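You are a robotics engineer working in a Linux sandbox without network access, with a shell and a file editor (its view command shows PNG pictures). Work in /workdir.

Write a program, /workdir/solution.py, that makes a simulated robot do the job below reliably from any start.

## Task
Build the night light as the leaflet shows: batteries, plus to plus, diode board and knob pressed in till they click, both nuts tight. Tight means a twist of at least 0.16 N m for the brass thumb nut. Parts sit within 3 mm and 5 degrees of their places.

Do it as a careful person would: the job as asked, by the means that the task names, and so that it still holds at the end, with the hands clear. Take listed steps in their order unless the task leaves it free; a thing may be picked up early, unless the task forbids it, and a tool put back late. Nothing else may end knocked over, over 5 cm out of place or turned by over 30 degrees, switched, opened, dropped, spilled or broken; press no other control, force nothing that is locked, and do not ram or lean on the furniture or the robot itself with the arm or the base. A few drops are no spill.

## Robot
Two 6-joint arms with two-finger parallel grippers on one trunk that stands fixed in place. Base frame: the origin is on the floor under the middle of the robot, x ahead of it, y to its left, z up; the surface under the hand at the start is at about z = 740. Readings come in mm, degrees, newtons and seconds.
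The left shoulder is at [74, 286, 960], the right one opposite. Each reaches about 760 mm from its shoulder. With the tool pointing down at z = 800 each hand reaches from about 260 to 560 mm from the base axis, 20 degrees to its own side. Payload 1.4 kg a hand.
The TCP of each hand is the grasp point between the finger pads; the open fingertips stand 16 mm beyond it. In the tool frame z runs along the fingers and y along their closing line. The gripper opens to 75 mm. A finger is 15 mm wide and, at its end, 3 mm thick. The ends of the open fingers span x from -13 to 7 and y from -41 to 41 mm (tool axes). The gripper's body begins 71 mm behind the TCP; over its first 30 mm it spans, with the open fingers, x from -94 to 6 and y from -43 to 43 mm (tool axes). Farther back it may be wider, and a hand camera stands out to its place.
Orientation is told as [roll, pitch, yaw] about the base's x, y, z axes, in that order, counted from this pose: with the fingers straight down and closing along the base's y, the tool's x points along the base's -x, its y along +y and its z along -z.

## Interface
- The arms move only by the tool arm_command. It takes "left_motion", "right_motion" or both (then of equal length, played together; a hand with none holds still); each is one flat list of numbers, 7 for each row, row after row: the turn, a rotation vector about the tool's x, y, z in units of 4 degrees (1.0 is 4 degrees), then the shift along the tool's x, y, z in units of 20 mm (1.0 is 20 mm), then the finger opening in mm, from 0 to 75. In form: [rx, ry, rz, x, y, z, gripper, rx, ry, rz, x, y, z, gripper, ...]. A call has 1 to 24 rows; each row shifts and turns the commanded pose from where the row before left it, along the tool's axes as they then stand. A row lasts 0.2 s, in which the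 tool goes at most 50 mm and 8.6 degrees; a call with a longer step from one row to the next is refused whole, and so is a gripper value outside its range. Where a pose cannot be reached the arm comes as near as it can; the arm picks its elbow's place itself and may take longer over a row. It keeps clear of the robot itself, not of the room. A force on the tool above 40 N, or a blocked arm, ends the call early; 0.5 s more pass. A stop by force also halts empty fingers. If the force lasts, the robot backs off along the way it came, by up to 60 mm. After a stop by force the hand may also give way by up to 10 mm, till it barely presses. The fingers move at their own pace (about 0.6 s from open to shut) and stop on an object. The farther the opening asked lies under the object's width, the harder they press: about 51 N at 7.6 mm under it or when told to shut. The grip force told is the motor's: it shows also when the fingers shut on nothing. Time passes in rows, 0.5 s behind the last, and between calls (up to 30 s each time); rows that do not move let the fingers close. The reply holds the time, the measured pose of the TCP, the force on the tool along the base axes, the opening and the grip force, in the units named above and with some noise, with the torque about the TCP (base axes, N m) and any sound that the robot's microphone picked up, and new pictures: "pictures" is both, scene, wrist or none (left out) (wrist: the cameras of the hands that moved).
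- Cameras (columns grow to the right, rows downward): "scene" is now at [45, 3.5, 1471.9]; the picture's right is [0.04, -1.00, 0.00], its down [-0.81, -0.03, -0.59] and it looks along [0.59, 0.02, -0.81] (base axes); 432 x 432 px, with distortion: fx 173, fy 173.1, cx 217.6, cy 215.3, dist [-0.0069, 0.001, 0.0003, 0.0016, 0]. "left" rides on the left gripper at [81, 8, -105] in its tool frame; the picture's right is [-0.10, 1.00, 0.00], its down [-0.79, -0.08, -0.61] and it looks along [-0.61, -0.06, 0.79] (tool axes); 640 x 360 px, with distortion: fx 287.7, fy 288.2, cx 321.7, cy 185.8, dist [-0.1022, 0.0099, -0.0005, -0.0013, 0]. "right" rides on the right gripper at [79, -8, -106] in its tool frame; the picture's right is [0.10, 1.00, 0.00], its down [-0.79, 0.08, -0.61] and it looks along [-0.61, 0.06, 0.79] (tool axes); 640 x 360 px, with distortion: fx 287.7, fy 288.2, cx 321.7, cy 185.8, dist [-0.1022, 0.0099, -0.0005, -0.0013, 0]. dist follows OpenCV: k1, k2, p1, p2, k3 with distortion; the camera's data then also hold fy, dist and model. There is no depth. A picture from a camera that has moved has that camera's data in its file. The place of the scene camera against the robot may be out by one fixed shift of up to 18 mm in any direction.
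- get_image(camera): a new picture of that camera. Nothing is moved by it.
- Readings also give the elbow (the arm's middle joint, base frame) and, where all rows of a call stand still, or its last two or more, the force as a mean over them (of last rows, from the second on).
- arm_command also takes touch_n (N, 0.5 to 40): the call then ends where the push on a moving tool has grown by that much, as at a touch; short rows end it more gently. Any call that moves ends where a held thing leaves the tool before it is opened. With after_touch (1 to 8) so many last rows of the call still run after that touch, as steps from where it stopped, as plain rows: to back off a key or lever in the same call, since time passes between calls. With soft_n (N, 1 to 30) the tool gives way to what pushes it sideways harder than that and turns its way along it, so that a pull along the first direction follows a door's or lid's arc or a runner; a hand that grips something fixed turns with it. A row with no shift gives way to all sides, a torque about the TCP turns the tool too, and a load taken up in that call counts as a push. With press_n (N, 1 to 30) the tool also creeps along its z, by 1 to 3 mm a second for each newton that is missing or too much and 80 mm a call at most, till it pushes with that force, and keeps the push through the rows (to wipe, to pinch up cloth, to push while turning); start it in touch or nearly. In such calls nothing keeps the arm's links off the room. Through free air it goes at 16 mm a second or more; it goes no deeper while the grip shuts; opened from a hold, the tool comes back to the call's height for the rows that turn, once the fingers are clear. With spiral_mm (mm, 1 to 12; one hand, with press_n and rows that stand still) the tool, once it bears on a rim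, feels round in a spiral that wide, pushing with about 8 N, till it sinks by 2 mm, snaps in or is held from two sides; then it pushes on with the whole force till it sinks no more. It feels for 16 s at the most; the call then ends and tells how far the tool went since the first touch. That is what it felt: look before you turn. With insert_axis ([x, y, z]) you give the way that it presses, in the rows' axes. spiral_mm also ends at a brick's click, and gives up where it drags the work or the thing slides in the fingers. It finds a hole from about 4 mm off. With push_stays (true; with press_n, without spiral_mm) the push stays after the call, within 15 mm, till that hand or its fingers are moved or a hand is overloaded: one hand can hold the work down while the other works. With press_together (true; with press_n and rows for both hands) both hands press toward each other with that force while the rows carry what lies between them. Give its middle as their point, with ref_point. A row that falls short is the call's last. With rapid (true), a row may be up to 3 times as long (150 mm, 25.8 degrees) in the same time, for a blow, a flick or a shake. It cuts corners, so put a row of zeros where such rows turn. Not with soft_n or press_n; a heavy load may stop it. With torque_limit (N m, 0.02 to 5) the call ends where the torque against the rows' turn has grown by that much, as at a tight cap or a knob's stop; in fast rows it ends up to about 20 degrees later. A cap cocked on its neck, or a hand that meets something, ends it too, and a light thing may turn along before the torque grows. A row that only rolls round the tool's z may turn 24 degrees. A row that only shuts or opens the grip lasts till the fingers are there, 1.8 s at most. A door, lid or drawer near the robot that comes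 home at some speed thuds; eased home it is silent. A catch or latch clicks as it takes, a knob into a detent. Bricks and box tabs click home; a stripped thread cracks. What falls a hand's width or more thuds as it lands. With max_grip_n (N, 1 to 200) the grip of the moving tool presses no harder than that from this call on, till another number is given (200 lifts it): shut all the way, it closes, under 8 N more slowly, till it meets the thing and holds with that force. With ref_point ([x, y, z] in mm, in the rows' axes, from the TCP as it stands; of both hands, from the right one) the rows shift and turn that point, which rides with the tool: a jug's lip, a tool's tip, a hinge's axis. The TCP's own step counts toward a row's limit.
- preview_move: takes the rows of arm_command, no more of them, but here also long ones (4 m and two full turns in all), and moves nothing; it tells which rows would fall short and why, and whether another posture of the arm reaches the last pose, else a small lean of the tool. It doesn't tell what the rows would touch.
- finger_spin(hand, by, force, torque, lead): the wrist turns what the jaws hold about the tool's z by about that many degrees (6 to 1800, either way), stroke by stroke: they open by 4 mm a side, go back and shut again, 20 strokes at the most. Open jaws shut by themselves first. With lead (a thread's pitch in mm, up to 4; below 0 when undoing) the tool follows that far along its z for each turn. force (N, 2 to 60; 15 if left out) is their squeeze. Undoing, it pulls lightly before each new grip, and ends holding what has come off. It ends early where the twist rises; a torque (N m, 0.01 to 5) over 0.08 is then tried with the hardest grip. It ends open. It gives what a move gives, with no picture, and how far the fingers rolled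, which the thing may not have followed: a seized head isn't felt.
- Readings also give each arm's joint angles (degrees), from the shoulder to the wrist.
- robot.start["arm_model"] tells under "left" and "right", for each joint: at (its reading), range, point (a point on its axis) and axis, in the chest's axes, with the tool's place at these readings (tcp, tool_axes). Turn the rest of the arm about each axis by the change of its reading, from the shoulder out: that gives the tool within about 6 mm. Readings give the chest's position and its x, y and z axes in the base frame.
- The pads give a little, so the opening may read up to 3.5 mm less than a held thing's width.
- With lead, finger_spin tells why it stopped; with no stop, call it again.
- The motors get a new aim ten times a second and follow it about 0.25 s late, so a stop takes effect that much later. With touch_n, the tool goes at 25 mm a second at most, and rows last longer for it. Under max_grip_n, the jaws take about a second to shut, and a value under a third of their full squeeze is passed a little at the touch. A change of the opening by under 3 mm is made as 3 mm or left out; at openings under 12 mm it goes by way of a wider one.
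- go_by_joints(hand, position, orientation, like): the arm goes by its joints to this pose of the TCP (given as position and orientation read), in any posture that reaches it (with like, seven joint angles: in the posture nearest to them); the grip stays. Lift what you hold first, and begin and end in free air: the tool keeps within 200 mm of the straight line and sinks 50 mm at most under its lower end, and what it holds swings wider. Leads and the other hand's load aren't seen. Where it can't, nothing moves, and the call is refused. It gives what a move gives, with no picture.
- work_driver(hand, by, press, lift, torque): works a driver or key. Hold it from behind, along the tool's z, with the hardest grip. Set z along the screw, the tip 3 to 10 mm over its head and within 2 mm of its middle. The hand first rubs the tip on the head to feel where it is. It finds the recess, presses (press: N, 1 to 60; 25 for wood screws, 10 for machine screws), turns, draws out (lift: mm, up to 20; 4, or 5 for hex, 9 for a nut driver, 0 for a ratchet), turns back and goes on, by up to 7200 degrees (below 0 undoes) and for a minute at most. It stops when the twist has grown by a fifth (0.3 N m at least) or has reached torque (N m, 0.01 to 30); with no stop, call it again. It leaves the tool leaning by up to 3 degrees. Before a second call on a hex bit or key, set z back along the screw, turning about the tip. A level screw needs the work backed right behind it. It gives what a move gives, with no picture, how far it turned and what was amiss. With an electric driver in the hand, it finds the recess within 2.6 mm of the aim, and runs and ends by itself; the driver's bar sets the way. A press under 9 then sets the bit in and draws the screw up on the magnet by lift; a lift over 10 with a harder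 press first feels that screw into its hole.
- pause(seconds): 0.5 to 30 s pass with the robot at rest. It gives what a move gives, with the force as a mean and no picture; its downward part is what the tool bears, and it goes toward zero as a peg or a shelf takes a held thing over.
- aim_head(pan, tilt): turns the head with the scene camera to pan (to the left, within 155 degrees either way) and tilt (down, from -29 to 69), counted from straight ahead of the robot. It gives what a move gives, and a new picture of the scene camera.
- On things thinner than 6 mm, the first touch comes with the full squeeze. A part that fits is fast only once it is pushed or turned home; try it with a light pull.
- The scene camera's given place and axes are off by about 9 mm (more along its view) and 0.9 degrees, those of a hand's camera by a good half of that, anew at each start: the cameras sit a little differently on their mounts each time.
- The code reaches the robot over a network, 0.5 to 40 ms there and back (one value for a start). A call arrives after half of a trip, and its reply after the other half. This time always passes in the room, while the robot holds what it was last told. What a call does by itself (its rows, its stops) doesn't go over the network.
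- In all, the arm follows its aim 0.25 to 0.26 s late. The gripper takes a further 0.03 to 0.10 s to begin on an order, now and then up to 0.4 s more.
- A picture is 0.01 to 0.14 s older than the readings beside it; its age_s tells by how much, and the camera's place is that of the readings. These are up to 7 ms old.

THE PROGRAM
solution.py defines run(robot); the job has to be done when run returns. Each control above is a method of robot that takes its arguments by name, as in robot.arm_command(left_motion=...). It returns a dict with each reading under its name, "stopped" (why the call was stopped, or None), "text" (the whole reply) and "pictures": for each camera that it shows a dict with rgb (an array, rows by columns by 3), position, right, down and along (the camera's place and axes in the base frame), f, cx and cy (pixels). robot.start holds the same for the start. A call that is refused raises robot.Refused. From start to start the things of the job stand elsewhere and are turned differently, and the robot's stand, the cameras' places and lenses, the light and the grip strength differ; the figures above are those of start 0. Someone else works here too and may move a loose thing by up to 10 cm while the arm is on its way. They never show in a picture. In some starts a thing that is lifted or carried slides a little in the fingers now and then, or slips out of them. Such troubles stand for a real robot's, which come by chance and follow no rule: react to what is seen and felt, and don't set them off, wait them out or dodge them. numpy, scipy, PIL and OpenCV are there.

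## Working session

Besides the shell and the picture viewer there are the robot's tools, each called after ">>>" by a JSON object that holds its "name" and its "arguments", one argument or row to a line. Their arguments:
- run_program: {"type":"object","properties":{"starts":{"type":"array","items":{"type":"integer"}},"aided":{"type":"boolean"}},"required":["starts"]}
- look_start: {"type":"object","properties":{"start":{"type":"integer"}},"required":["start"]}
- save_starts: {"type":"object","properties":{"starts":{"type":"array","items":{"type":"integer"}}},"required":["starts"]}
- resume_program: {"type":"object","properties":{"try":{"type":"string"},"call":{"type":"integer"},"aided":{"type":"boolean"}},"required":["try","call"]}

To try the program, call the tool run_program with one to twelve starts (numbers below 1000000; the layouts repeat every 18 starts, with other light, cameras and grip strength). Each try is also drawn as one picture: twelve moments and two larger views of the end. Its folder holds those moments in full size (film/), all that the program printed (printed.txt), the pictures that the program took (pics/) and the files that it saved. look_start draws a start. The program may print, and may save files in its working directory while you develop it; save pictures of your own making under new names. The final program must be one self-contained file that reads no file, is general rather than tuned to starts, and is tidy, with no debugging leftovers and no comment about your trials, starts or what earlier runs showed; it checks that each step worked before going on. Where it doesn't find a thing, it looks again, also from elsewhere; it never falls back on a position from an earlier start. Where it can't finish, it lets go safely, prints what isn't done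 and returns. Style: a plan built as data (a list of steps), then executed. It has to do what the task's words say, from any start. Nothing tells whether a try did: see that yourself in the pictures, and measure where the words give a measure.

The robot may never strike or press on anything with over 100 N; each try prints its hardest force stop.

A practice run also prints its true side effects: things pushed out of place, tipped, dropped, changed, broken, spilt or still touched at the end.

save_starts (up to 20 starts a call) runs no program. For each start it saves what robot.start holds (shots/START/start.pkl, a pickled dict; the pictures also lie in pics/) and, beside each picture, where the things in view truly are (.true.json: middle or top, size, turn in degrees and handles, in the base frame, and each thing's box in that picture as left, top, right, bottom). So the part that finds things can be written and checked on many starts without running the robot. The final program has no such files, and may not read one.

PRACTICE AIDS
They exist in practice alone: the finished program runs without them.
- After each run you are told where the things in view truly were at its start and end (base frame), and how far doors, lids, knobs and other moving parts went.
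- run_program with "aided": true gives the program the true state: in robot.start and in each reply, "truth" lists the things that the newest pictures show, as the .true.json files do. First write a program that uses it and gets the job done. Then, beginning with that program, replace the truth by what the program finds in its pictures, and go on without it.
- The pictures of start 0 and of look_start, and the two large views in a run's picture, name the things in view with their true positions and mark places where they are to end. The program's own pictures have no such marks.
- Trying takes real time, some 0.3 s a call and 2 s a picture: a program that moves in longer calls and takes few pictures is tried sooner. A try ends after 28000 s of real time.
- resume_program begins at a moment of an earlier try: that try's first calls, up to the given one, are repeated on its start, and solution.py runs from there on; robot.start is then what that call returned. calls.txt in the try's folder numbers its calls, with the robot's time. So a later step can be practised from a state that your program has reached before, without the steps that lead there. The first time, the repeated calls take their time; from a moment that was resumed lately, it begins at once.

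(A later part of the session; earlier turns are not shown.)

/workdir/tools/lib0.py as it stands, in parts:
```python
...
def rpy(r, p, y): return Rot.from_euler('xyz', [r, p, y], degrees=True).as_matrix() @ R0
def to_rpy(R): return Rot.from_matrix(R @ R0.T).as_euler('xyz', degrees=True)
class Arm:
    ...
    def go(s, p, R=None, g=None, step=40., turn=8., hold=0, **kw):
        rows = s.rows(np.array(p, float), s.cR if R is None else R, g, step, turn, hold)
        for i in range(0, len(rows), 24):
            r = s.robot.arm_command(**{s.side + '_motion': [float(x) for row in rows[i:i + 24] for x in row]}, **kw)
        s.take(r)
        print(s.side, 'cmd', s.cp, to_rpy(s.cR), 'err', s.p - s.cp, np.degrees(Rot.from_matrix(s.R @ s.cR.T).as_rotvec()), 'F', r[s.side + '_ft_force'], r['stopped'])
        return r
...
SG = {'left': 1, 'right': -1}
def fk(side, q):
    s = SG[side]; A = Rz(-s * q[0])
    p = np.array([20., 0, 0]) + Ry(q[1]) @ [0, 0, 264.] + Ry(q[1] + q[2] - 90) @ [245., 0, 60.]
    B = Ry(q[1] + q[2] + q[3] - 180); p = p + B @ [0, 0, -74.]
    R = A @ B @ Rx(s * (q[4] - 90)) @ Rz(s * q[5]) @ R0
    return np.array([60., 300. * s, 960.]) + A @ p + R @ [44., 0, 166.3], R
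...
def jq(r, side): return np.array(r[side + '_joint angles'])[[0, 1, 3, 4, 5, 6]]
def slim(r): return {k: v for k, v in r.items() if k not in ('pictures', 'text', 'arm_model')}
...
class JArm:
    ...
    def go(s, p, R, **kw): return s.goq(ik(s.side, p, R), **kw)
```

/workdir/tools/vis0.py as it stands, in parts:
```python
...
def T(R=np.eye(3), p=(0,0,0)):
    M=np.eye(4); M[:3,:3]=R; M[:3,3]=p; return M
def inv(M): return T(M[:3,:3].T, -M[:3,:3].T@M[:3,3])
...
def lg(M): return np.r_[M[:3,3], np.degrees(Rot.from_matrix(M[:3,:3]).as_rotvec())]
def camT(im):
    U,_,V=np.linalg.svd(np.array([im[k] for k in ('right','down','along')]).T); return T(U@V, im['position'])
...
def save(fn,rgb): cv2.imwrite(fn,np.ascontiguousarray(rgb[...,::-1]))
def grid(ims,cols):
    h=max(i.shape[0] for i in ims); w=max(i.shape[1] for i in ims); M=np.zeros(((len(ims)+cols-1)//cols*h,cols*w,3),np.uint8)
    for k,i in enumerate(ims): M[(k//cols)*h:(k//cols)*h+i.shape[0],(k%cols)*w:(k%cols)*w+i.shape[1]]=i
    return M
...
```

View /workdir/start0/pics/000_scene.png

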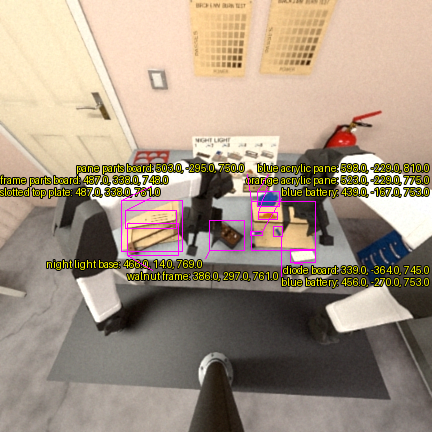

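```bash
cd /workdir; ls shots/0 shots/0/pics view runs/010_start7; python3 -c "
import json,glob
for s in range(18):
    seen={}
    for f in sorted(glob.glob(f'shots/{s}/pics/*.true.json')):
        d=json.load(open(f))
        if s==0 and 'scene' in f: print(json.dumps(d)[:1500])
"; cat tools/a2.py | head -40; cat tools/a5.py | head -30
```

```text
runs/010_start7:
calls.txt
film
film.png
log.pkl
pics
printed.txt
solution.py

shots/0:
pics
start.pkl

shots/0/pics:
000_left.json
000_left.png
000_left.true.json
000_right.json
000_right.png
000_right.true.json
000_scene.json
000_scene.png
000_scene.true.json

view:
a.png
b.png
basefit.pkl
basefit2.pkl
{"time_s": 0.0, "things": [{"name": "night light base", "centre": [466.0, 14.0, 769.0], "size": [250.0, 90.0, 59.0], "yaw": 51.0, "tilt": 0, "foot_top_z": [740.0, 799.0], "box": [209, 220, 244, 250]}, {"name": "walnut frame", "centre": [386.0, 297.0, 761.0], "size": [234.0, 58.0, 10.0], "yaw": 121.0, "tilt": 0, "foot_top_z": [756.0, 766.0], "box": [127, 223, 178, 255]}, {"name": "white acrylic frame", "centre": [588.0, 418.0, 754.0], "size": [234.0, 58.0, 10.0], "yaw": 116.0, "tilt": 12, "foot_top_z": [740.0, 769.0]}, {"name": "slotted top plate", "centre": [487.0, 338.0, 761.0], "size": [234.0, 58.0, 10.0], "yaw": -76.0, "tilt": 0, "foot_top_z": [756.0, 766.0], "box": [125, 210, 176, 228]}, {"name": "orange acrylic pane", "centre": [523.0, -229.0, 775.0], "size": [92.0, 4.0, 59.0], "yaw": -90.0, "tilt": 0, "foot_top_z": [746.0, 805.0], "box": [258, 212, 277, 219]}, {"name": "green acrylic pane", "centre": [598.0, -357.0, 793.0], "size": [92.0, 4.0, 94.0], "yaw": -90.0, "tilt": 0, "foot_top_z": [746.0, 840.0]}, {"name": "blue acrylic pane", "centre": [598.0, -229.0, 810.0], "size": [92.0, 4.0, 128.0], "yaw": -90.0, "tilt":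 0, "foot_top_z": [746.0, 874.0], "box": [257, 191, 279, 206]}, {"name": "diode board", "centre": [339.0, -364.0, 745.0], "size": [96.0, 42.0, 10.0], "yaw": -78.0, "tilt": 0, "foot_top_z": [740.0, 750.0], "box": [290, 249, 315, 262]}, {"name": "dimmer knob", "centre": [375.0, -150.0, 747.0], "size": [20.0, 20.0, 15.0], "yaw": -57.0, "tilt": 0, "foot_top_z": 
from vis0 import *
def base_model(p):
    a,b,r,z1,sa,sb,z0,dv,zb=p
    P,N=rrect(117,29,8); P=P+N*np.array([a-117,b-29]); P2,N2=rrect(125,45,0); P2=P2+N2*np.array([sa-125,sb-45])+[0,dv]
    P3=np.array([(u,v*9.5+e*.8) for u in (-83,-81,-79) for v in (1,-1) for e in (1,-1)])
    return np.r_[E(P,N,z1,[1,.2,-.6]),E(P2,N2,z0,[-1,-1,-1],-1),E(P2,N2,zb,[-1,-1,-1],1)]
boxes=[((u-6,-6,13),(u+6,6,60)) for u in (-105,105,-25)]+[((-98,-22,13),(-35,22,28))]
if __name__=='__main__':
  p=np.array([117,29,8,12,125,45,6,0,0.]); data=[]
  for run in ('2','17','12'):
    log,tr=pickle.load(open(f'runs/006_start{run}/log.pkl','rb')); b=tr['night light base']
    B=T(Rz(b['yaw']),[*b['centre'][:2],740])
    for side,q,r,im in log:
        m=finger_mask(im,side); M=base_model(p); T0=coarse(im,inv(camT(im))@B,M,m,boxes)
        T1,o,C=fit(im,T0,M,m,boxes); im.pop('gx'); im.pop('gy'); data.append(dict(run=run,side=side,q=q,r=r,im=im,T=T1,o=o,B=B,C=C))
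  for rep in range(4):
    H=np.zeros((9,9)); g=np.zeros(9); rs=[]
    for d in data:
        im=d['im']; d['T'],d['o'],d['C']=fit(im,d['T'],base_model(p),finger_mask(im,d['side']),boxes,(4,2.5)); im.pop('gx'); im.pop('gy')
        i,uv,n,r=d['o']; rs.append(np.median(abs(r)))
        if len(i)<150 or rs[-1]>.4: continue
        f=lambda x:((proj(im,ap(d['T']@ex(x[:6]),base_model(p+x[6:])[i,:3]))-uv)*n).sum(1)
        J=np.array([(f(e*1e-3)-r)/1e-3 for e in np.eye(15)]).T; w=1/(1+(r/.4)**2); A=J.T@(J*w[:,None]); bb=J.T@(w*r)
        K=A[6:,:6]@np.linalg.inv(A[:6,:6]); H+=A[6:,6:]-K@A[:6,6:]; g+=bb[6:]-K@bb[:6]
    H+=np.diag([0,0,1e9,0,1e9,0,0,0,1e9]); p-=np.linalg.solve(H,g); print(p.round(2).tolist(),np.percentile(rs,[10,50,90,98]).round(2).tolist())
  pickle.dump((p,data),open('view/basefit.pkl','wb'))
from vis0 import *
log,tr=pickle.load(open('runs/007_start17/log.pkl','rb'))
off={'left':(np.array([0.31,-0.41,-0.95,-0.75,1.37,-1.26]),np.array([0,.04,.37,.56,.74,0]),[-1.26,-1.59,3.03,.19,.2,.28]),'right':(np.array([.89,-2.03,-.57,-2.5,1.09,.61]),np.array([0,.11,.56,.26,1.54,0]),[.56,-1.89,11.32,-.2,1.03,-1.06])}
exec(open('tools/a4.py').read().split("for run in")[0].split("'rb'))")[1])
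def cam(l):
    side,_,r,im=l; q=ik(side,r[side+'_position'],rpy(*r[side+'_orientation'])); p,R=fk(side,q); X=inv(T(R,p))@camT(im); o=off[side]
    p,R=fk(side,q+o[0]+o[1]*grav(side,q)); return T(R,p)@X@ex(np.array(o[2]))
def ticks(o,xr,yr,s):
    o=np.ascontiguousarray(o)
    for x in range(int(xr[0]),int(xr[1]),10): cv2.line(o,(int((x-xr[0])*s),0),(int((x-xr[0])*s),8),(255,0,0)); cv2.putText(o,str(x),(int((x-xr[0])*s)-10,20),0,.35,(255,0,0))
    for y in range(int(yr[0]),int(yr[1]),10): cv2.line(o,(0,int((yr[1]-y)*s)),(8,int((yr[1]-y)*s)),(255,0,0)); cv2.putText(o,str(y),(10,int((yr[1]-y)*s)+4),0,.35,(255,0,0))
    return o
if __name__=='__main__':
  out=[]
  for name,a,b,r,w,s in (('walnut frame',117,29,8,[0,-1,-1],5),('slotted top plate',117,29,8,[1,1,.5],5),('white acrylic frame',117,29,8,[0,.3,1],5),('diode board',48,21,4,[0,.3,1],5)):
    t=tr[name]; c=t['centre']; yaw=t['yaw']
    if name[0:3]=='wal': c=[246,474,745]; yaw=-93
    B=T(Rz(yaw),[c[0],c[1],c[2]+5]); M=E(*rrect(a,b,r),0,w); A=[]
    for l in log:
        if l[1]!=name: continue
        im=l[3]; m=finger_mask(im,l[0]); T0=coarse(im,inv(cam(l))@B,M,m,[],R=8,A=3,st=1.); T1,o,C=fit(im,T0,M,m,[],(3,2),sig=(5,5,2,1,1,2))
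        print(name,len(o[0]),np.median(abs(o[3])).round(2) if len(o[0]) else 0,lg(inv(B)@cam(l)@T1))
        if len(o[0])<40: continue
        xr=(-120,120); yr=(-30,30); g=rect(im,T1,0,xr,yr,s).astype(np.float32); g[rect(dict(im,rgb=(1-m)*255),T1,0,xr,yr,s)<250]=np.nan; A.append(g)
    out.append(ticks(np.clip(np.nan_to_num(np.nanmedian(A,0)),0,255).astype(np.uint8),xr,yr,s))
  save('view/a.png',grid(out,1))
```

```bash
cd /workdir; cat > tools/b0.py <<'E'
from vis0 import *
log,tr=pickle.load(open('runs/007_start17/log.pkl','rb'))
print([(i,l[0][0],l[1][:8]) for i,l in enumerate(log)][::3])
idx=[0,7,13,19,25,31,37,43,49]
save('view/a.png',grid([cv2.resize(log[i][3]['rgb'],None,fx=.75,fy=.75,interpolation=cv2.INTER_AREA) for i in idx],3))
import json
for s in range(18):
    d=json.load(open(f'shots/{s}/pics/000_scene.true.json'))
    if s==0:
        for t in d['things']: print(t)
E
python3 tools/b0.py; cat runs/010_start7/printed.txt | tail -30
```

```text
[(0, 'l', 'walnut f'), (3, 'l', 'walnut f'), (6, 'l', 'slotted '), (9, 'l', 'slotted '), (12, 'l', 'white ac'), (15, 'l', 'white ac'), (18, 'r', 'diode bo'), (21, 'r', 'diode bo'), (24, 'r', 'dimmer k'), (27, 'r', 'dimmer k'), (30, 'r', 'blue bat'), (33, 'r', 'blue bat'), (36, 'r', 'brass th'), (39, 'r', 'brass th'), (42, 'r', 'orange a'), (45, 'r', 'orange a'), (48, 'r', 'green ac'), (51, 'r', 'green ac'), (54, 'r', 'blue acr'), (57, 'r', 'blue acr'), (60, 'l', 'g75'), (63, 'l', 'g30'), (66, 'r', 'g75'), (69, 'r', 'g30'), (72, 'r', 'other'), (75, 'r', 'other')]
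{'name': 'night light base', 'centre': [466.0, 14.0, 769.0], 'size': [250.0, 90.0, 59.0], 'yaw': 51.0, 'tilt': 0, 'foot_top_z': [740.0, 799.0], 'box': [209, 220, 244, 250]}
{'name': 'walnut frame', 'centre': [386.0, 297.0, 761.0], 'size': [234.0, 58.0, 10.0], 'yaw': 121.0, 'tilt': 0, 'foot_top_z': [756.0, 766.0], 'box': [127, 223, 178, 255]}
{'name': 'white acrylic frame', 'centre': [588.0, 418.0, 754.0], 'size': [234.0, 58.0, 10.0], 'yaw': 116.0, 'tilt': 12, 'foot_top_z': [740.0, 769.0]}
{'name': 'slotted top plate', 'centre': [487.0, 338.0, 761.0], 'size': [234.0, 58.0, 10.0], 'yaw': -76.0, 'tilt': 0, 'foot_top_z': [756.0, 766.0], 'box': [125, 210, 176, 228]}
{'name': 'orange acrylic pane', 'centre': [523.0, -229.0, 775.0], 'size': [92.0, 4.0, 59.0], 'yaw': -90.0, 'tilt': 0, 'foot_top_z': [746.0, 805.0], 'box': [258, 212, 277, 219]}
{'name': 'green acrylic pane', 'centre': [598.0, -357.0, 793.0], 'size': [92.0, 4.0, 94.0], 'yaw': -90.0, 'tilt': 0, 'foot_top_z': [746.0, 840.0]}
{'name': 'blue acrylic pane', 'centre': [598.0, -229.0, 810.0], 'size': [92.0, 4.0, 128.0], 'yaw': -90.0, 'tilt': 0, 'foot_top_z': [746.0, 874.0], 'box': [257, 191, 279, 206]}
{'name': 'diode board', 'centre': [339.0, -364.0, 745.0], 'size': [96.0, 42.0, 10.0], 'yaw': -78.0, 'tilt': 0, 'foot_top_z': [740.0, 750.0], 'box': [290, 249, 315, 262]}
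{'name': 'dimmer knob', 'centre': [375.0, -150.0, 747.0], 'size': [20.0, 20.0, 15.0], 'yaw': -57.0, 'tilt': 0, 'foot_top_z': [740.0, 755.0]}
{'name': 'blue battery', 'centre': [439.0, -167.0, 753.0], 'size': [50.0, 14.0, 14.0], 'yaw': 103.0, 'tilt': 0, 'foot_top_z': [746.0, 760.0], 'box': [250, 231, 262, 235]}
{'name': 'blue battery', 'centre': [456.0, -270.0, 753.0], 'size': [50.0, 14.0, 14.0], 'yaw': 18.0, 'tilt': 0, 'foot_top_z': [746.0, 760.0], 'box': [273, 226, 282, 236]}
{'name': 'brass thumb nut', 'centre': [664.0, -342.0, 747.0], 'size': [24.0, 24.0, 14.0], 'yaw': 71.0, 'tilt': 0, 'foot_top_z': [740.0, 754.0]}
{'name': 'brass thumb nut', 'centre': [449.0, -429.0, 753.0], 'size': [24.0, 24.0, 14.0], 'yaw': -174.0, 'tilt': 0, 'foot_top_z': [746.0, 760.0]}
{'name': 'pane parts board', 'centre': [503.0, -295.0, 750.0], 'size': [270.0, 260.0, 20.0], 'yaw': -90.0, 'tilt': 0, 'foot_top_z': [740.0, 760.0], 'box': [251, 201, 315, 250]}
{'name': 'frame parts board', 'centre': [487.0, 338.0, 748.0], 'size': [270.0, 260.0, 16.0], 'yaw': -76.0, 'tilt': 0, 'foot_top_z': [740.0, 756.0], 'box': [121, 200, 182, 251]}
```

View /workdir/view/a.png

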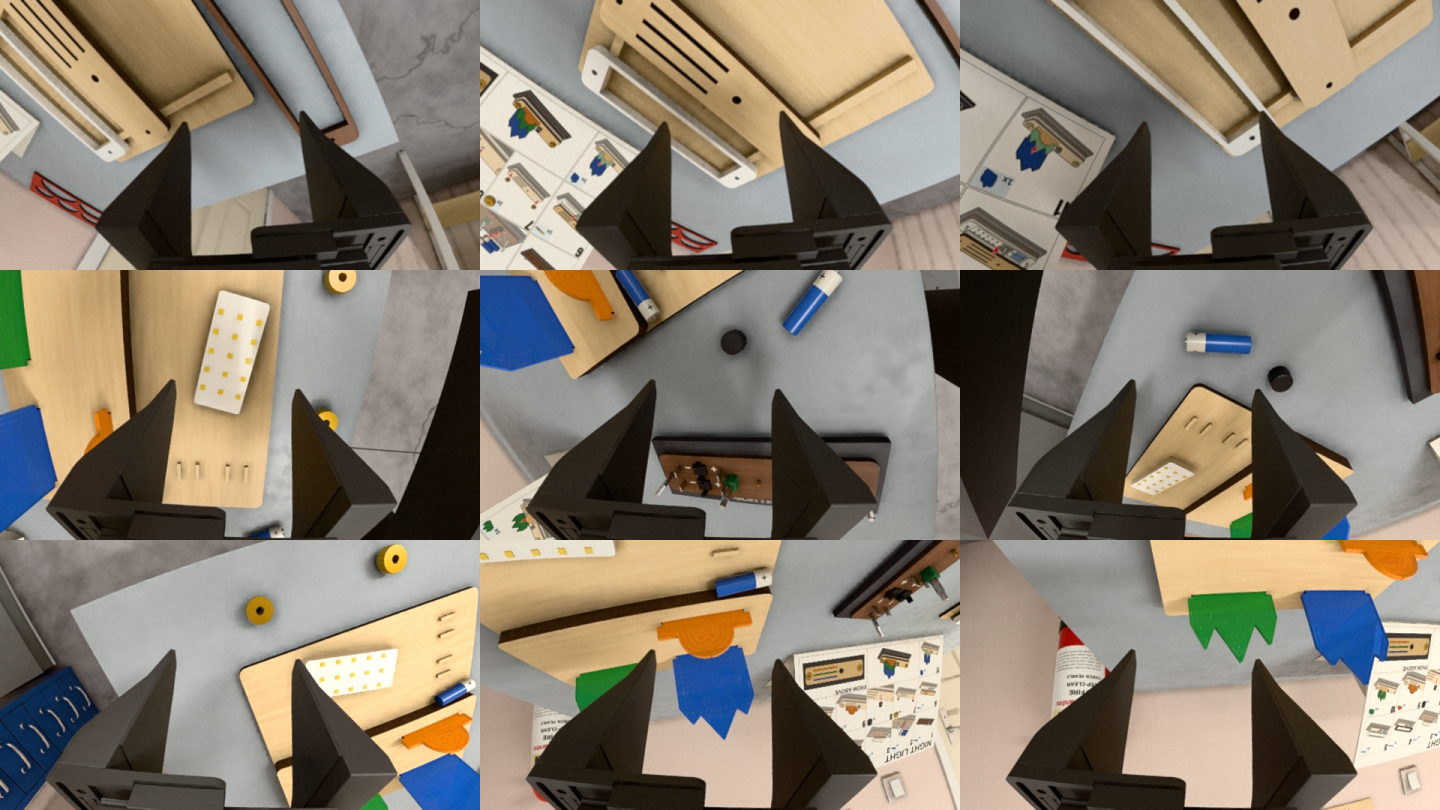

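```bash
cd /workdir; cat > tools/lay.py <<'E'
import json,glob,pickle,sys
def layout(s):
    return json.load(open(f'/workdir/shots/{s%18}/pics/000_scene.true.json'))['things']
SH={'night light base':'B','walnut frame':'Wa','white acrylic frame':'Wh','slotted top plate':'T','diode board':'D','dimmer knob':'K','blue battery':'b','brass thumb nut':'n','pane parts board':'PB','frame parts board':'FB'}
if __name__=='__main__':
  for s in range(18):
    st=pickle.load(open(f'/workdir/shots/{s}/start.pkl','rb'))
    print(s,' '.join(f"{SH[t['name']]}({t['centre'][0]:.0f},{t['centre'][1]:.0f}"+(f",{t['yaw']:.0f}" if SH[t['name']] not in 'Kn' else '')+(f",t{t['tilt']}" if t['tilt']>1 else '')+')' for t in layout(s) if t['name'] in SH))
  print([k for k in st], st['chest position'], st['chest axes'])
E
python3 tools/lay.py
cat tools/lib0.py > solution.py; cat >> solution.py <<'E'
def run(robot):
    side='right'; log=[]
    a=JArm(robot,side,[330,-60,860],[0,0,30]); R=rpy(0,0,30)
    def rec(tag,r):
        q=jq(r,side); log.append((tag,a.q.copy(),slim(r),r['text']))
        print(tag,'p',np.array(r[side+'_position']),to_rpy(rpy(*r[side+'_orientation'])),'e',(a.q-q).round(2).tolist(),'F',r[side+'_ft_force'],r[side+'_torque'],r['stopped'])
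    rec('down',a.go([330,-60,785],R,g=0,hold=3))
    for z in list(range(775,715,-5))+list(range(725,790,10)):
        rec(f'z{z}',a.go([330,-60,z],R,hold=3))
    r=a.go([330,-60,730],R,touch_n=5); rec('touch',r); print(r['text'][:500])
    still=lambda n,**kw: robot.arm_command(right_motion=[0.]*7*n,**kw)
    rec('still',still(3))
    up=lambda d: robot.arm_command(right_motion=[0,0,0,0,0,-d/20,0]+[0.]*14)
    rec('up30',up(30)); rec('dn20',up(-20))
    for f in (8,20):
        r=still(12,press_n=f); rec(f'press{f}',r); print(r['text'][:600])
        rec('still',still(3))
    rec('up30',up(30))
    pickle.dump(log,open('log.pkl','wb'))
E
```

```text
0 B(466,14,51) Wa(386,297,121) Wh(588,418,116,t12) T(487,338,-76) D(339,-364,-78) K(375,-150) b(439,-167,103) b(456,-270,18) n(664,-342) n(449,-429) PB(503,-295,-90) FB(487,338,-76)
1 B(386,109,157) Wa(364,348,107,t4) Wh(553,425,-87) T(463,421,-87) D(304,-331,52,t5) K(313,-119,t19) b(399,-176,81) b(319,-160,176,t13) n(440,-238) n(430,-345) PB(453,-195,-90) FB(463,421,-87)
2 B(347,91,-137) Wa(213,494,-83,t14) Wh(435,442,-72,t3) T(327,400,-89) D(218,-297,-7,t6) K(218,-151,t32) b(244,-203,160) b(273,-70,2,t75) n(514,-279) n(331,-281) PB(353,-245,-90) FB(327,400,-89)
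3 B(482,1,-159) Wa(397,324,-99,t17) Wh(614,367,79,t11) T(516,347,-95) D(450,-340,142) K(444,-244) b(442,-162,62) b(403,-205,-90) n(372,-448) n(340,-349) PB(503,-295,-90) FB(516,347,-95)
4 B(412,142,155) Wa(326,485,-93,t11) Wh(550,528,-85,t13) T(433,468,-93) D(353,-315,92) K(331,-175) b(419,-190,91) b(337,-123,-84) n(357,-225) n(414,-263) PB(446,-202,-84) FB(433,468,-93)
5 B(419,187,-60) Wa(293,470,-89) Wh(522,517,-115,t4) T(393,527,94,t4) D(282,-300,-26,t9) K(377,-13) b(305,-110,177) b(294,-20,-84) n(378,-302) n(237,-168) FB(383,472,-89) PB(403,-145,-90)
6 B(447,39,137) Wa(366,334,80) Wh(587,385,-68,t4) T(477,323,-86) D(354,-425,76,t7) K(552,-148) b(337,-272,-83,t107) b(405,-174,22) PB(503,-295,-90) FB(477,323,-86)
7 B(472,153,131) Wa(421,585,-94) Wh(633,550,-73,t11) T(518,489,-90) D(460,-226,116) K(463,-22) b(377,-25,155) b(393,-116,156) n(344,-286) n(334,-165) FB(518,489,-90) PB(503,-145,-90)
8 B(307,125,-167) Wa(234,441,79) Wh(437,393,-104) T(341,408,73) D(277,-399,-2,t8) K(245,-227) b(325,-74,-176,t84) b(237,-171,-68) n(197,-262) PB(353,-245,-90) FB(349,415,-104)
9 B(392,24,-111) Wa(383,331,-89) Wh(585,403,81,t15) T(473,333,-89) D(342,-410,-25) K(426,-150,t20) b(340,-188,-173) b(361,-259,47) n(290,-311) n(613,-347) PB(453,-295,-90) FB(473,333,-89)
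10 B(507,39,25) Wa(426,285,-89) Wh(606,287,-89) T(516,286,-89) D(367,-451,177) K(366,-285,t24) b(491,-180,-92) b(400,-163,-27) n(468,-340) n(384,-352) PB(503,-295,-90) FB(516,286,-89)
11 B(513,44,175) Wa(409,336,-101) Wh(586,303,-101) T(498,319,-101) D(394,-396,93) K(416,-302) b(377,-269,177) b(298,-217,102,t112) n(338,-333) n(479,-424) PB(503,-295,-90) FB(498,319,-101)
12 B(349,76,172) Wa(288,472,-68,t15) Wh(503,440,-89) T(413,421,-85) D(303,-334,-113,t6) K(387,-115) b(353,-105,-90) b(297,-49,89,t10) n(234,-216) PB(403,-195,-90) FB(413,421,-85)
13 B(453,-36,-66) Wa(423,274,-83) Wh(602,296,-83) T(505,364,88,t4) D(347,-395,-116,t5) K(487,-311) b(448,-223,-141) b(384,-287,163) n(647,-409) n(475,-435) FB(512,285,-83) PB(503,-345,-90)
14 B(417,213,-12) Wa(288,554,90,t17) Wh(497,513,92) T(400,502,-90) D(264,-161,116,t7) K(388,-103) b(382,-31,-109) b(307,0,-175) n(322,-302) n(390,-171) PB(403,-145,-90) FB(400,502,-90)
15 B(413,6,96) Wa(334,362,103,t17) Wh(592,453,88,t18) T(486,353,93) D(321,-424,121,t16) K(400,-274) b(442,-250,-87) b(353,-205,-90) n(441,-428) PB(453,-295,-90) FB(465,367,-89)
16 B(460,33,6) Wa(367,319,97,t18) Wh(634,453,101,t18) T(485,453,-78,t4) D(386,-384,83,t7) K(419,-207) b(453,-115,-93) b(389,-126,-156) n(377,-284) n(462,-395) PB(503,-245,-90)
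17 B(366,-11,167) Wa(306,451,-86,t14) Wh(503,332,-97) T(414,343,-97) D(329,-362,81) K(336,-151) b(399,-223,101) b(269,-157,-148) n(233,-311) n(244,-435) PB(416,-328,-87) FB(414,343,-97)
['stopped', 'text', 'time_s', 'left_position', 'left_orientation', 'left_ft_force', 'left_torque', 'left_opening', 'left_grip_force', 'left_joint angles', 'left_elbow', 'right_position', 'right_orientation', 'right_ft_force', 'right_torque', 'right_opening', 'right_grip_force', 'right_joint angles', 'right_elbow', 'chest position', 'chest axes', 'head pan, tilt', 'pictures', 'arm_model'] [0.0, 0.2, 960.2] [[1.0, 0.0, 0.0], [0.0, 1.0, 0.0], [0.0, 0.0, 1.0]]
```

>>> {"name": "run_program", "arguments": {
  "starts": [2]
}}

```text
start 2: the program ran to its end; ended at 43 s after 30 calls; force stops 0; side effects: none; picture: runs/011_start2/film.png
truly, at the start (base frame, mm): night light base middle [347.0, 91.0, 769.0], turned -137.0 degrees; walnut frame middle [213.0, 494.0, 755.0], turned -83.0 degrees; white acrylic frame middle [435.0, 442.0, 758.0], turned -72.0 degrees; slotted top plate middle [327.0, 400.0, 761.0], turned -89.0 degrees; orange acrylic pane middle [373.0, -179.0, 775.0], turned -90.0 degrees; green acrylic pane middle [448.0, -307.0, 793.0], turned -90.0 degrees; blue acrylic pane middle [448.0, -179.0, 810.0], turned -90.0 degrees; diode board middle [218.0, -297.0, 750.0], turned -7.0 degrees; dimmer knob middle [218.0, -151.0, 751.0], turned -57.0 degrees; blue battery middle [244.0, -203.0, 753.0], turned 160.0 degrees; blue battery middle [273.0, -70.0, 747.0], turned 2.0 degrees; brass thumb nut middle [514.0, -279.0, 747.0], turned 73.0 degrees; brass thumb nut middle [331.0, -281.0, 753.0], turned -62.0 degrees; pane parts board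 middle [353.0, -245.0, 750.0], turned -90.0 degrees; frame parts board middle [327.0, 400.0, 748.0], turned -89.0 degrees; night light leaflet middle [659.0, 34.0, 873.0], turned -92.0 degrees
truly, at the end (base frame, mm): night light base middle [347.0, 91.0, 769.0], turned -137.0 degrees; walnut frame middle [213.0, 494.0, 755.0], turned -83.0 degrees; white acrylic frame middle [435.0, 442.0, 758.0], turned -72.0 degrees; slotted top plate middle [327.0, 400.0, 761.0], turned -89.0 degrees; orange acrylic pane middle [373.0, -179.0, 775.0], turned -90.0 degrees; green acrylic pane middle [448.0, -307.0, 793.0], turned -90.0 degrees; blue acrylic pane middle [448.0, -179.0, 810.0], turned -90.0 degrees; diode board middle [218.0, -297.0, 750.0], turned -7.0 degrees; dimmer knob middle [218.0, -151.0, 751.0], turned -57.0 degrees; blue battery middle [244.0, -203.0, 753.0], turned 160.0 degrees; blue battery middle [273.0, -70.0, 747.0], turned 2.0 degrees; brass thumb nut middle [331.0, -281.0, 753.0], turned -62.0 degrees; pane parts board middle [353.0, -245.0, 750.0], turned -90.0 degrees; night light leaflet middle [659.0, 34.0, 873.0], turned -92.0 degrees; frame parts board middle [327.0, 400.0, 748.0], turned -89.0 degrees
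eft_elbow: [110.9, 256.0, 1219.8]
right_position: [331.2, -52.8, 757.6]
right_orientation: [1.3, -0.7, 30.6]
right_ft_force: [0.0, 0.1, 2.4]
right_torque: [0.02, -0.02, 0.0]
right_opening: 0.0
right_grip_force: 39.4
right_joint angles: [40.7, 44.2, 
still p [331.1 -52.8 757.6] [ 1.3 -0.6 30.6] e [-0.32, 3.58, 1.18, -3.85, 1.1, 0.28] F [-0.8, 0.3, 0.9] [-0.01, -0.05, -0.02] None
up30 p [324.7 -58.9 773.6] [ 0.9  1.2 30.5] e [-0.22, 5.58, 1.48, -8.05, 1.1, 0.28] F [-0.4, -0.3, -1.1] [0.02, -0.03, -0.02] None
dn20 p [329.  -54.7 772. ] [ 1.2 -0.2 30.5] e [-0.22, 5.48, 1.48, -6.55, 1.1, 0.28] F [0.5, -0.1, 0.6] [-0.02, 0.05, 0.03] None
press8 p [333.5 -50.  756.8] [ 1.4 -1.3 30.6] e [-0.32, 3.38, 1.48, -3.25, 1.1, 0.18] F [-1.8, -1.2, 9.5] [-0.05, 0.04, -0.01] None
time_s: 37.0
left_position: [256.7, 88.1, 1019.4]
left_orientation: [-1.6, -0.1, -0.9]
left_ft_force: [0.6, -0.3, 0.0]
left_mean force: [0.09, 0.01, 0.12]
left_torque: [-0.04, 0.0, 0.0]
left_opening: 74.9
left_grip_force: 0.0
left_joint angles: [40.9, 10.4, 0.0, 84.3, 84.3, 88.8, 39.9]
left_elbow: [110.9, 256.0, 1219.8]
right_position: [333.5, -50.0, 756.8]
right_orientation: [1.4, -1.3, 30.6]
right_ft_force: [-1.8, -1.2, 9.5]
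right_mean force: [-0.56, -0.8, 4.1]
right_torque: [-0.05, 0.04, -0.01]
right_opening: 0.0
right_grip_force: 39.4
right_joint angles: [40.7, 44.4, 0.0, 96.0, 38.0, 88.9,
still p [333.5 -50.  756.7] [ 1.4 -1.3 30.6] e [-0.32, 3.38, 1.48, -3.25, 1.1, 0.18] F [-1.7, -1.3, 10.9] [-0.01, -0.04, -0.02] None
press20 p [333.6 -50.1 756.1] [ 1.3 -1.  30.5] e [-0.32, 2.98, 1.98, -3.75, 1.1, 0.18] F [-4.2, -3.5, 21.0] [-0.09, 0.01, -0.01] None
time_s: 41.0
left_position: [256.7, 88.1, 1019.4]
left_orientation: [-1.6, -0.1, -0.9]
left_ft_force: [-0.2, 1.0, 0.5]
left_mean force: [0.11, -0.05, -0.15]
left_torque: [-0.02, 0.0, 0.0]
left_opening: 74.9
left_grip_force: 0.1
left_joint angles: [40.9, 10.4, 0.0, 84.3, 84.3, 88.8, 39.9]
left_elbow: [110.9, 256.0, 1219.8]
right_position: [333.6, -50.1, 756.1]
right_orientation: [1.3, -1.0, 30.5]
right_ft_force: [-4.2, -3.5, 21.0]
right_mean force: [-2.99, -2.84, 17.73]
right_torque: [-0.09, 0.01, -0.01]
right_opening: 0.0
right_grip_force: 39.9
right_joint angles: [40.7, 44.8, 0.0, 95.5, 38.5,
still p [333.6 -50.1 756.1] [ 1.3 -0.9 30.5] e [-0.32, 2.98, 2.08, -3.85, 1.1, 0.18] F [-4.0, -2.7, 21.4] [-0.07, 0.01, 0.01] None
up30 p [333.9 -50.2 757.2] [ 1.4 -1.  30.5] e [-0.32, 3.08, 1.98, -3.85, 1.2, 0.28] F [1.2, 1.0, 8.0] [-0.03, 0.02, -0.02] None
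```

```bash
cd /workdir; grep -E '^(down|z[0-9]|touch|still|up|dn|press)' runs/011_start2/printed.txt | head -24; python3 -c "
import pickle
L=pickle.load(open('runs/011_start2/log.pkl','rb'))
for l in L:
    if l[0] in ('touch','press8'): print(l[3][-500:]); print({k:v for k,v in l[2].items() if not k.startswith(('left','right'))})
"
```

```text
down p [330.9 -53.6 794.9] [ 1.1 -0.6 30.7] e [-0.32, 0.84, 1.17, -1.21, 1.0, 0.38] F [0.4, 0.6, 1.2] [0.03, 0.08, 0.0] None
z775 p [332.4 -52.1 786.9] [ 1.2 -0.9 30.7] e [-0.32, 1.04, 1.4, -1.34, 1.0, 0.38] F [0.6, 0.1, 1.2] [0.01, 0.05, -0.01] None
z770 p [332.3 -52.  782.4] [ 1.2 -1.  30.7] e [-0.32, 1.16, 1.43, -1.39, 1.0, 0.38] F [0.3, 0.0, 1.7] [0.01, 0.06, -0.01] None
z765 p [332.2 -52.3 777. ] [ 1.2 -0.9 30.6] e [-0.32, 1.2, 1.33, -1.33, 1.0, 0.38] F [0.1, 0.5, 0.5] [0.02, 0.04, 0.02] None
z760 p [331.9 -52.7 772.8] [ 1.2 -1.  30.6] e [-0.32, 1.44, 1.12, -1.36, 1.0, 0.38] F [0.0, 0.4, 1.7] [0.0, 0.08, 0.04] None
z755 p [331.8 -52.8 766.9] [ 1.2 -0.9 30.6] e [-0.32, 1.4, 0.98, -1.18, 1.0, 0.38] F [-0.2, 0.2, 1.4] [-0.01, 0.08, 0.03] None
z750 p [331.5 -52.9 762.4] [ 1.1 -0.9 30.6] e [-0.32, 1.47, 0.82, -1.2, 1.0, 0.38] F [1.1, -0.3, 1.8] [-0.02, 0.08, 0.01] None
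z745 p [331.5 -52.9 757.2] [ 1.1 -0.8 30.6] e [-0.32, 1.46, 0.84, -1.3, 1.0, 0.28] F [-0.3, 0.2, 5.6] [-0.01, 0.06, 0.04] None
z740 p [331.4 -52.9 757. ] [ 1.1 -0.8 30.6] e [-0.32, 2.15, 0.94, -2.1, 1.0, 0.28] F [-0.4, 0.5, 8.3] [-0.02, 0.06, 0.04] None
z735 p [331.3 -52.9 756.9] [ 1.1 -0.8 30.6] e [-0.32, 2.86, 1.02, -2.78, 1.0, 0.28] F [-0.5, 0.2, 9.5] [0.0, 0.04, 0.04] None
z730 p [331.3 -52.9 756.7] [ 1.1 -0.8 30.6] e [-0.32, 3.48, 1.08, -3.55, 1.0, 0.28] F [-3.0, -0.7, 13.0] [-0.01, 0.04, -0.01] None
z725 p [331.4 -53.  756.4] [ 1.1 -0.8 30.6] e [-0.32, 4.21, 1.11, -4.32, 1.0, 0.28] F [-2.7, -0.7, 15.8] [-0.02, 0.01, 0.03] None
z720 p [331.4 -52.9 756.3] [ 1.1 -0.8 30.6] e [-0.32, 4.95, 1.22, -5.07, 1.0, 0.28] F [-3.0, -1.7, 16.9] [-0.06, 0.01, 0.0] None
z725 p [331.4 -52.9 756.4] [ 1.1 -0.8 30.5] e [-0.32, 4.21, 1.21, -4.42, 1.0, 0.28] F [-3.3, -2.0, 16.0] [-0.03, -0.04, 0.04] None
z735 p [331.5 -53.  756.7] [ 1.1 -0.8 30.5] e [-0.32, 2.76, 1.12, -2.88, 1.0, 0.28] F [-1.9, -0.1, 11.9] [0.01, -0.01, 0.06] None
z745 p [331.6 -53.  757.3] [ 1.1 -0.8 30.5] e [-0.32, 1.46, 0.94, -1.3, 1.0, 0.28] F [0.5, 0.9, 6.4] [0.01, 0.0, 0.05] None
z755 p [331.6 -53.1 757.6] [ 1.1 -0.8 30.5] e [-0.22, 0.1, 0.68, 0.22, 1.0, 0.28] F [-0.1, 0.9, 2.5] [0.01, -0.02, 0.03] None
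z765 p [328.9 -55.4 758.3] [ 1.   0.1 30.5] e [-0.22, -1.1, 0.33, 0.97, 1.0, 0.28] F [0.3, 0.7, -1.4] [0.02, -0.02, 0.04] None
z775 p [324.3 -59.8 761.7] [ 0.7  1.5 30.5] e [-0.22, -2.16, -0.1, 0.86, 1.0, 0.28] F [2.1, 0.6, -1.7] [0.08, 0.0, 0.02] None
z785 p [322.3 -61.8 771.6] [ 0.7  1.9 30.5] e [-0.22, -1.96, -0.63, 0.69, 1.0, 0.28] F [0.2, 0.7, -1.2] [0.05, -0.01, 0.01] None
touch p [331.2 -52.8 757.6] [ 1.3 -0.7 30.6] e [-0.32, 3.58, 1.18, -3.85, 1.1, 0.28] F [0.0, 0.1, 2.4] [0.02, -0.02, 0.0] stopped in row 2 (right hand): the force on the tool changed by as much as was asked; the commanded pose now lies on the row's line, as far along as the tool got
still p [331.1 -52.8 757.6] [ 1.3 -0.6 30.6] e [-0.32, 3.58, 1.18, -3.85, 1.1, 0.28] F [-0.8, 0.3, 0.9] [-0.01, -0.05, -0.02] None
up30 p [324.7 -58.9 773.6] [ 0.9  1.2 30.5] e [-0.22, 5.58, 1.48, -8.05, 1.1, 0.28] F [-0.4, -0.3, -1.1] [0.02, -0.03, -0.02] None
dn20 p [329.  -54.7 772. ] [ 1.2 -0.2 30.5] e [-0.22, 5.48, 1.48, -6.55, 1.1, 0.28] F [0.5, -0.1, 0.6] [-0.02, 0.05, 0.03] None
0.0]
right_opening: 0.0
right_grip_force: 39.4
right_joint angles: [40.7, 44.2, 0.0, 96.3, 38.6, 88.9, 10.1]
right_elbow: [215.2, -166.9, 1148.8]
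right joints allow a turn about the tool's z of: [110.0, -130.0]
chest position: [-0.1, 0.1, 960.1]
chest axes: [[1.0, 0.0, 0.0], [0.0, 1.0, 0.0], [0.0, 0.0, 1.0]]
head pan, tilt: [14.6, 58.2]
stopped in row 2 (right hand): the force on the tool changed by as much as was asked; the commanded pose now lies on the row's line, as far along as the tool got
{'stopped': "stopped in row 2 (right hand): the force on the tool changed by as much as was asked; the commanded pose now lies on the row's line, as far along as the tool got", 'time_s': 30.8, 'chest position': [-0.1, 0.1, 960.1], 'chest axes': [[1.0, 0.0, 0.0], [0.0, 1.0, 0.0], [0.0, 0.0, 1.0]], 'head pan, tilt': [14.6, 58.2], 'stopped in row 2 (right hand)': "the force on the tool changed by as much as was asked; the commanded pose now lies on the row's line, as far along as the tool got"}
5, -50.0, 756.8]
right_orientation: [1.4, -1.3, 30.6]
right_ft_force: [-1.8, -1.2, 9.5]
right_mean force: [-0.56, -0.8, 4.1]
right_torque: [-0.05, 0.04, -0.01]
right_opening: 0.0
right_grip_force: 39.4
right_joint angles: [40.7, 44.4, 0.0, 96.0, 38.0, 88.9, 10.2]
right_elbow: [215.0, -165.9, 1149.1]
right joints allow a turn about the tool's z of: [110.0, -130.0]
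chest position: [-0.2, 0.1, 960.1]
chest axes: [[1.0, 0.0, 0.0001], [0.0, 1.0, 0.0], [-0.0001, 0.0, 1.0]]
head pan, tilt: [14.6, 58.2]
{'stopped': None, 'time_s': 37.0, 'chest position': [-0.2, 0.1, 960.1], 'chest axes': [[1.0, 0.0, 0.0001], [0.0, 1.0, 0.0], [-0.0001, 0.0, 1.0]], 'head pan, tilt': [14.6, 58.2]}
```

```bash
cd /workdir
cat > tools/b0.py <<'E'
from vis0 import *
log,tr=pickle.load(open('runs/007_start17/log.pkl','rb'))
print([(l[1],l[2][l[0]+'_opening']) for l in log[60:72]])
g=lambda a:(255*(a/255.)**.55).astype(np.uint8)
save('view/a.png',grid([cv2.resize(g(log[i][3]['rgb'][120:300,140:500]),None,fx=2,fy=2,interpolation=cv2.INTER_CUBIC) for i in (66,68,69,71)],2))
E
python3 tools/b0.py
```

```text
[('g75', 75.0), ('g60', 60.0), ('g45', 45.0), ('g30', 30.0), ('g15', 15.0), ('g0', 0.0), ('g75', 75.0), ('g60', 60.0), ('g45', 45.0), ('g30', 30.0), ('g15', 15.0), ('g0', 0.0)]
```

View /workdir/view/a.png

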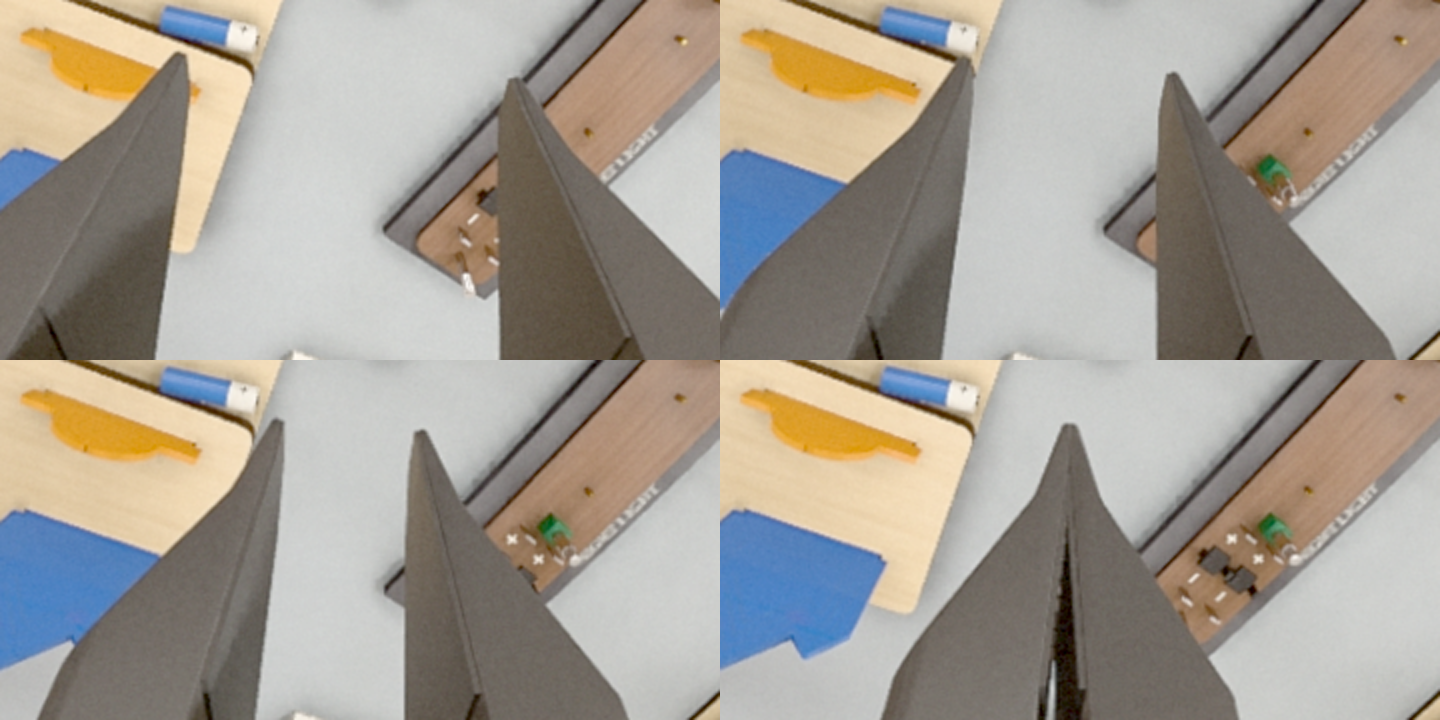

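```bash
cd /workdir; cat > tools/b0.py <<'E'
from vis0 import *
np.set_printoptions(precision=6)
log,tr=pickle.load(open('runs/007_start17/log.pkl','rb'))
l=log[20]; print({k:v for k,v in l[3].items() if k!='rgb'}); print({k:v for k,v in l[2].items() if k.startswith('right')})
X=[lg(inv(T(rpy(*l[2]['right_orientation']),l[2]['right_position']))@camT(l[3])) for l in log if l[0]=='right']
print(np.mean(X,0),np.std(X,0))
for side in SG:
  X=[]
  for s in range(18):
    st=pickle.load(open(f'shots/{s}/start.pkl','rb')); im=st['pictures'][side]
    X.append(np.r_[lg(inv(T(rpy(*st[side+'_orientation']),st[side+'_position']))@camT(im)),im['f'],im['fy'],im['cx'],im['cy'],im['dist'][0]])
  np.set_printoptions(precision=2); print(side,np.mean(X,0),np.std(X,0))
print([np.round(pickle.load(open(f'shots/{s}/start.pkl','rb'))['chest position']).tolist() for s in range(18)])
print(st['arm_model']['right'])
E
python3 tools/b0.py
```

```text
{'position': array([ 254.5, -423.4,  926.3]), 'right': array([-0.8692,  0.4066, -0.2812]), 'down': array([0.1391, 0.747 , 0.6502]), 'along': array([ 0.4744,  0.526 , -0.7058]), 'f': 287.7, 'cx': 321.7, 'cy': 185.8, 'fy': 288.2, 'dist': array([-0.1022,  0.0099, -0.0005, -0.0013,  0.    ]), 'model': 'radial', 'age_s': 0.128}
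{'right_position': [317.4, -355.6, 831.0], 'right_orientation': [-15.9, -6.2, 60.9], 'right_ft_force': [1.5, -0.1, -0.2], 'right_mean force': [2.23, -0.16, 0.09], 'right_torque': [-0.05, 0.08, 0.05], 'right_opening': 75.0, 'right_grip_force': 0.1, 'right_joint angles': [-2.6, -1.6, 0.0, 144.3, 20.3, 91.7, -62.9], 'right_elbow': [72.9, -301.0, 1223.9], "right joints allow a turn about the tool's z of": [200.0, -50.0]}
[  79.466143   -7.395742 -106.402705  -30.563144  -27.691992   81.124453] [0.410881 0.306812 0.263884 0.060271 0.044884 0.035023]
left [  79.61    7.74 -106.77  -28.45  -31.37   91.79  287.7   288.2   321.7   185.8    -0.1 ] [0.48 0.36 0.3  0.05 0.07 0.04 0.   0.   0.   0.   0.  ]
right [  79.7    -7.75 -106.35  -30.56  -27.74   81.11  287.7   288.2   321.7   185.8    -0.1 ] [0.77 0.54 0.56 0.06 0.07 0.04 0.   0.   0.   0.   0.  ]
[[-0.0, -0.0, 960.0], [0.0, -0.0, 960.0], [-0.0, 0.0, 960.0], [-0.0, 0.0, 960.0], [0.0, -0.0, 960.0], [0.0, 0.0, 960.0], [0.0, -0.0, 960.0], [0.0, -0.0, 960.0], [-0.0, 0.0, 960.0], [0.0, 0.0, 960.0], [-0.0, -0.0, 960.0], [0.0, 0.0, 960.0], [0.0, -0.0, 960.0], [-0.0, -0.0, 960.0], [-0.0, -0.0, 960.0], [0.0, 0.0, 960.0], [0.0, -0.0, 960.0], [0.0, 0.0, 960.0]]
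{'at': [2.59, 11.57, 0.0, 96.32, 71.26, 89.17, 2.24], 'range': [[-148.0, 173.0], [-88.0, 118.0], [0.0, 0.0], [2.0, 175.0], [-88.0, 88.0], [2.0, 178.0], [-118.0, 118.0]], 'point': [[60.0, -300.0, -40.9], [80.0, -299.1, 0.0], [80.0, -299.1, 0.0], [132.9, -296.7, 258.6], [384.2, -285.3, 240.5], [424.8, -283.5, 167.1], [385.8, -284.8, 131.2]], 'axis': [[0.0, 0.0, 1.0], [-0.0451, 0.999, 0.0], [0.0, 0.0, 0.0], [-0.0451, 0.999, 0.0], [-0.0451, 0.999, 0.0], [-0.9989, -0.0451, -0.0149], [0.0142, 0.0152, -0.9998]], 'slides': [False, False, False, False, False, False, False], 'tcp': [343.7, -283.0, -0.4], 'tool_axes': [[-0.9999, -0.0061, -0.0143], [-0.0063, 0.9999, 0.0151], [0.0142, 0.0152, -0.9998]]}
```

```bash
cd /workdir; cat > tools/b0.py <<'E'
from vis0 import *
np.set_printoptions(precision=2)
log,tr=pickle.load(open('runs/007_start17/log.pkl','rb'))
for l in log[66:72]+log[18:24]:
    side=l[0]; Tt=T(rpy(*l[2][side+'_orientation']),l[2][side+'_position']); p,R=fk(side,jq(l[2],side))
    print(l[2][side+'_position'],l[3]['position'],lg(inv(Tt)@camT(l[3]))[:3],'fk-read',p-Tt[:3,3], 'cam-fk',lg(inv(T(R,p))@camT(l[3]))[:3])
for run in ('2','12'):
  log,tr=pickle.load(open(f'runs/006_start{run}/log.pkl','rb'))
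  for side in SG:
    A=[];B=[];C=[]
    for l in log:
        if l[0]!=side: continue
        Tt=T(rpy(*l[2][side+'_orientation']),l[2][side+'_position']); p,R=fk(side,jq(l[2],side))
        A.append(lg(inv(Tt)@camT(l[3]))); B.append(lg(inv(T(R,p))@camT(l[3]))); C.append(p-Tt[:3,3])
    print(run,side,np.mean(A,0),np.std(A,0),np.std(B,0),np.mean(C,0),np.std(C,0))
E
python3 tools/b0.py
```

```text
[342.5, -172.2, 939.3] [ 298.7 -195.4 1063. ] [  79.58   -7.24 -106.64] fk-read [-0.02 -0.32  0.25] cam-fk [  79.38   -6.98 -106.45]
[342.3, -172.3, 939.6] [ 298.6 -195.4 1063.3] [  79.64   -7.18 -106.54] fk-read [-0.17 -0.36  0.13] cam-fk [  79.32   -6.94 -106.5 ]
[342.4, -172.4, 939.6] [ 298.7 -195.5 1063.3] [  79.63   -7.08 -106.56] fk-read [-0.03  0.15 -0.1 ] cam-fk [  79.68   -7.2  -106.65]
[342.4, -171.8, 939.6] [ 298.7 -194.6 1063.1] [  79.47   -7.07 -106.38] fk-read [-0.19 -0.08 -0.12] cam-fk [  79.3    -7.12 -106.54]
[342.7, -172.3, 939.7] [ 299.  -195.1 1063.2] [  79.27   -7.15 -106.52] fk-read [-0.37  0.2  -0.2 ] cam-fk [  79.24   -7.34 -106.66]
[342.8, -172.2, 939.7] [ 299.1 -195.1 1063.2] [  79.3    -7.25 -106.51] fk-read [-0.08  0.26  0.05] cam-fk [  79.3    -7.39 -106.47]
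[310.6, -336.8, 820.9] [ 332.5 -359.5  950.2] [  79.     -7.97 -106.81] fk-read [-0.38 -0.11 -0.19] cam-fk [  79.04   -8.1  -107.05]
[317.3, -340.7, 820.0] [ 322.6 -377.4  947.9] [  79.2    -7.63 -106.78] fk-read [-0.25 -0.42 -0.11] cam-fk [  78.87   -7.7  -107.03]
[317.4, -355.6, 831.0] [ 254.5 -423.4  926.3] [  79.01   -7.47 -106.47] fk-read [-0.12 -0.21 -0.11] cam-fk [  78.76   -7.56 -106.55]
[344.8, -333.3, 820.2] [ 300.8 -361.4  942.8] [  79.68   -7.18 -106.56] fk-read [-0.34 -0.25 -0.04] cam-fk [  79.27   -7.08 -106.72]
[291.7, -345.7, 821.3] [ 264.7 -390.4  943.5] [  78.73   -7.73 -106.78] fk-read [-0.65  0.02 -0.18] cam-fk [  78.82   -8.09 -106.74]
[313.8, -354.9, 829.9] [ 306.4 -434.7  935.8] [  78.97   -8.17 -106.47] fk-read [ 0.54 -0.21  0.51] cam-fk [  78.64   -7.9  -106.1 ]
2 left [  79.45    7.62 -106.66  -28.42  -31.4    91.86] [0.33 0.23 0.22 0.05 0.04 0.03] [0.27 0.24 0.25 0.06 0.05 0.05] [-0.   -0.09  0.01] [0.2  0.19 0.25]
2 right [  79.5    -7.49 -106.48  -30.54  -27.75   81.17] [0.46 0.28 0.2  0.05 0.05 0.03] [0.41 0.3  0.23 0.05 0.07 0.04] [-0.09  0.01 -0.01] [0.22 0.22 0.25]
12 left [  79.4     7.56 -106.77  -28.44  -31.35   91.76] [0.32 0.29 0.21 0.03 0.03 0.03] [0.3  0.26 0.24 0.04 0.05 0.04] [-0.04  0.   -0.02] [0.22 0.24 0.22]
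12 right [  79.5    -7.5  -106.46  -30.58  -27.72   81.09] [0.48 0.29 0.23 0.03 0.03 0.03] [0.54 0.28 0.27 0.05 0.04 0.05] [ 0.02  0.02 -0.04] [0.23 0.22 0.32]
```

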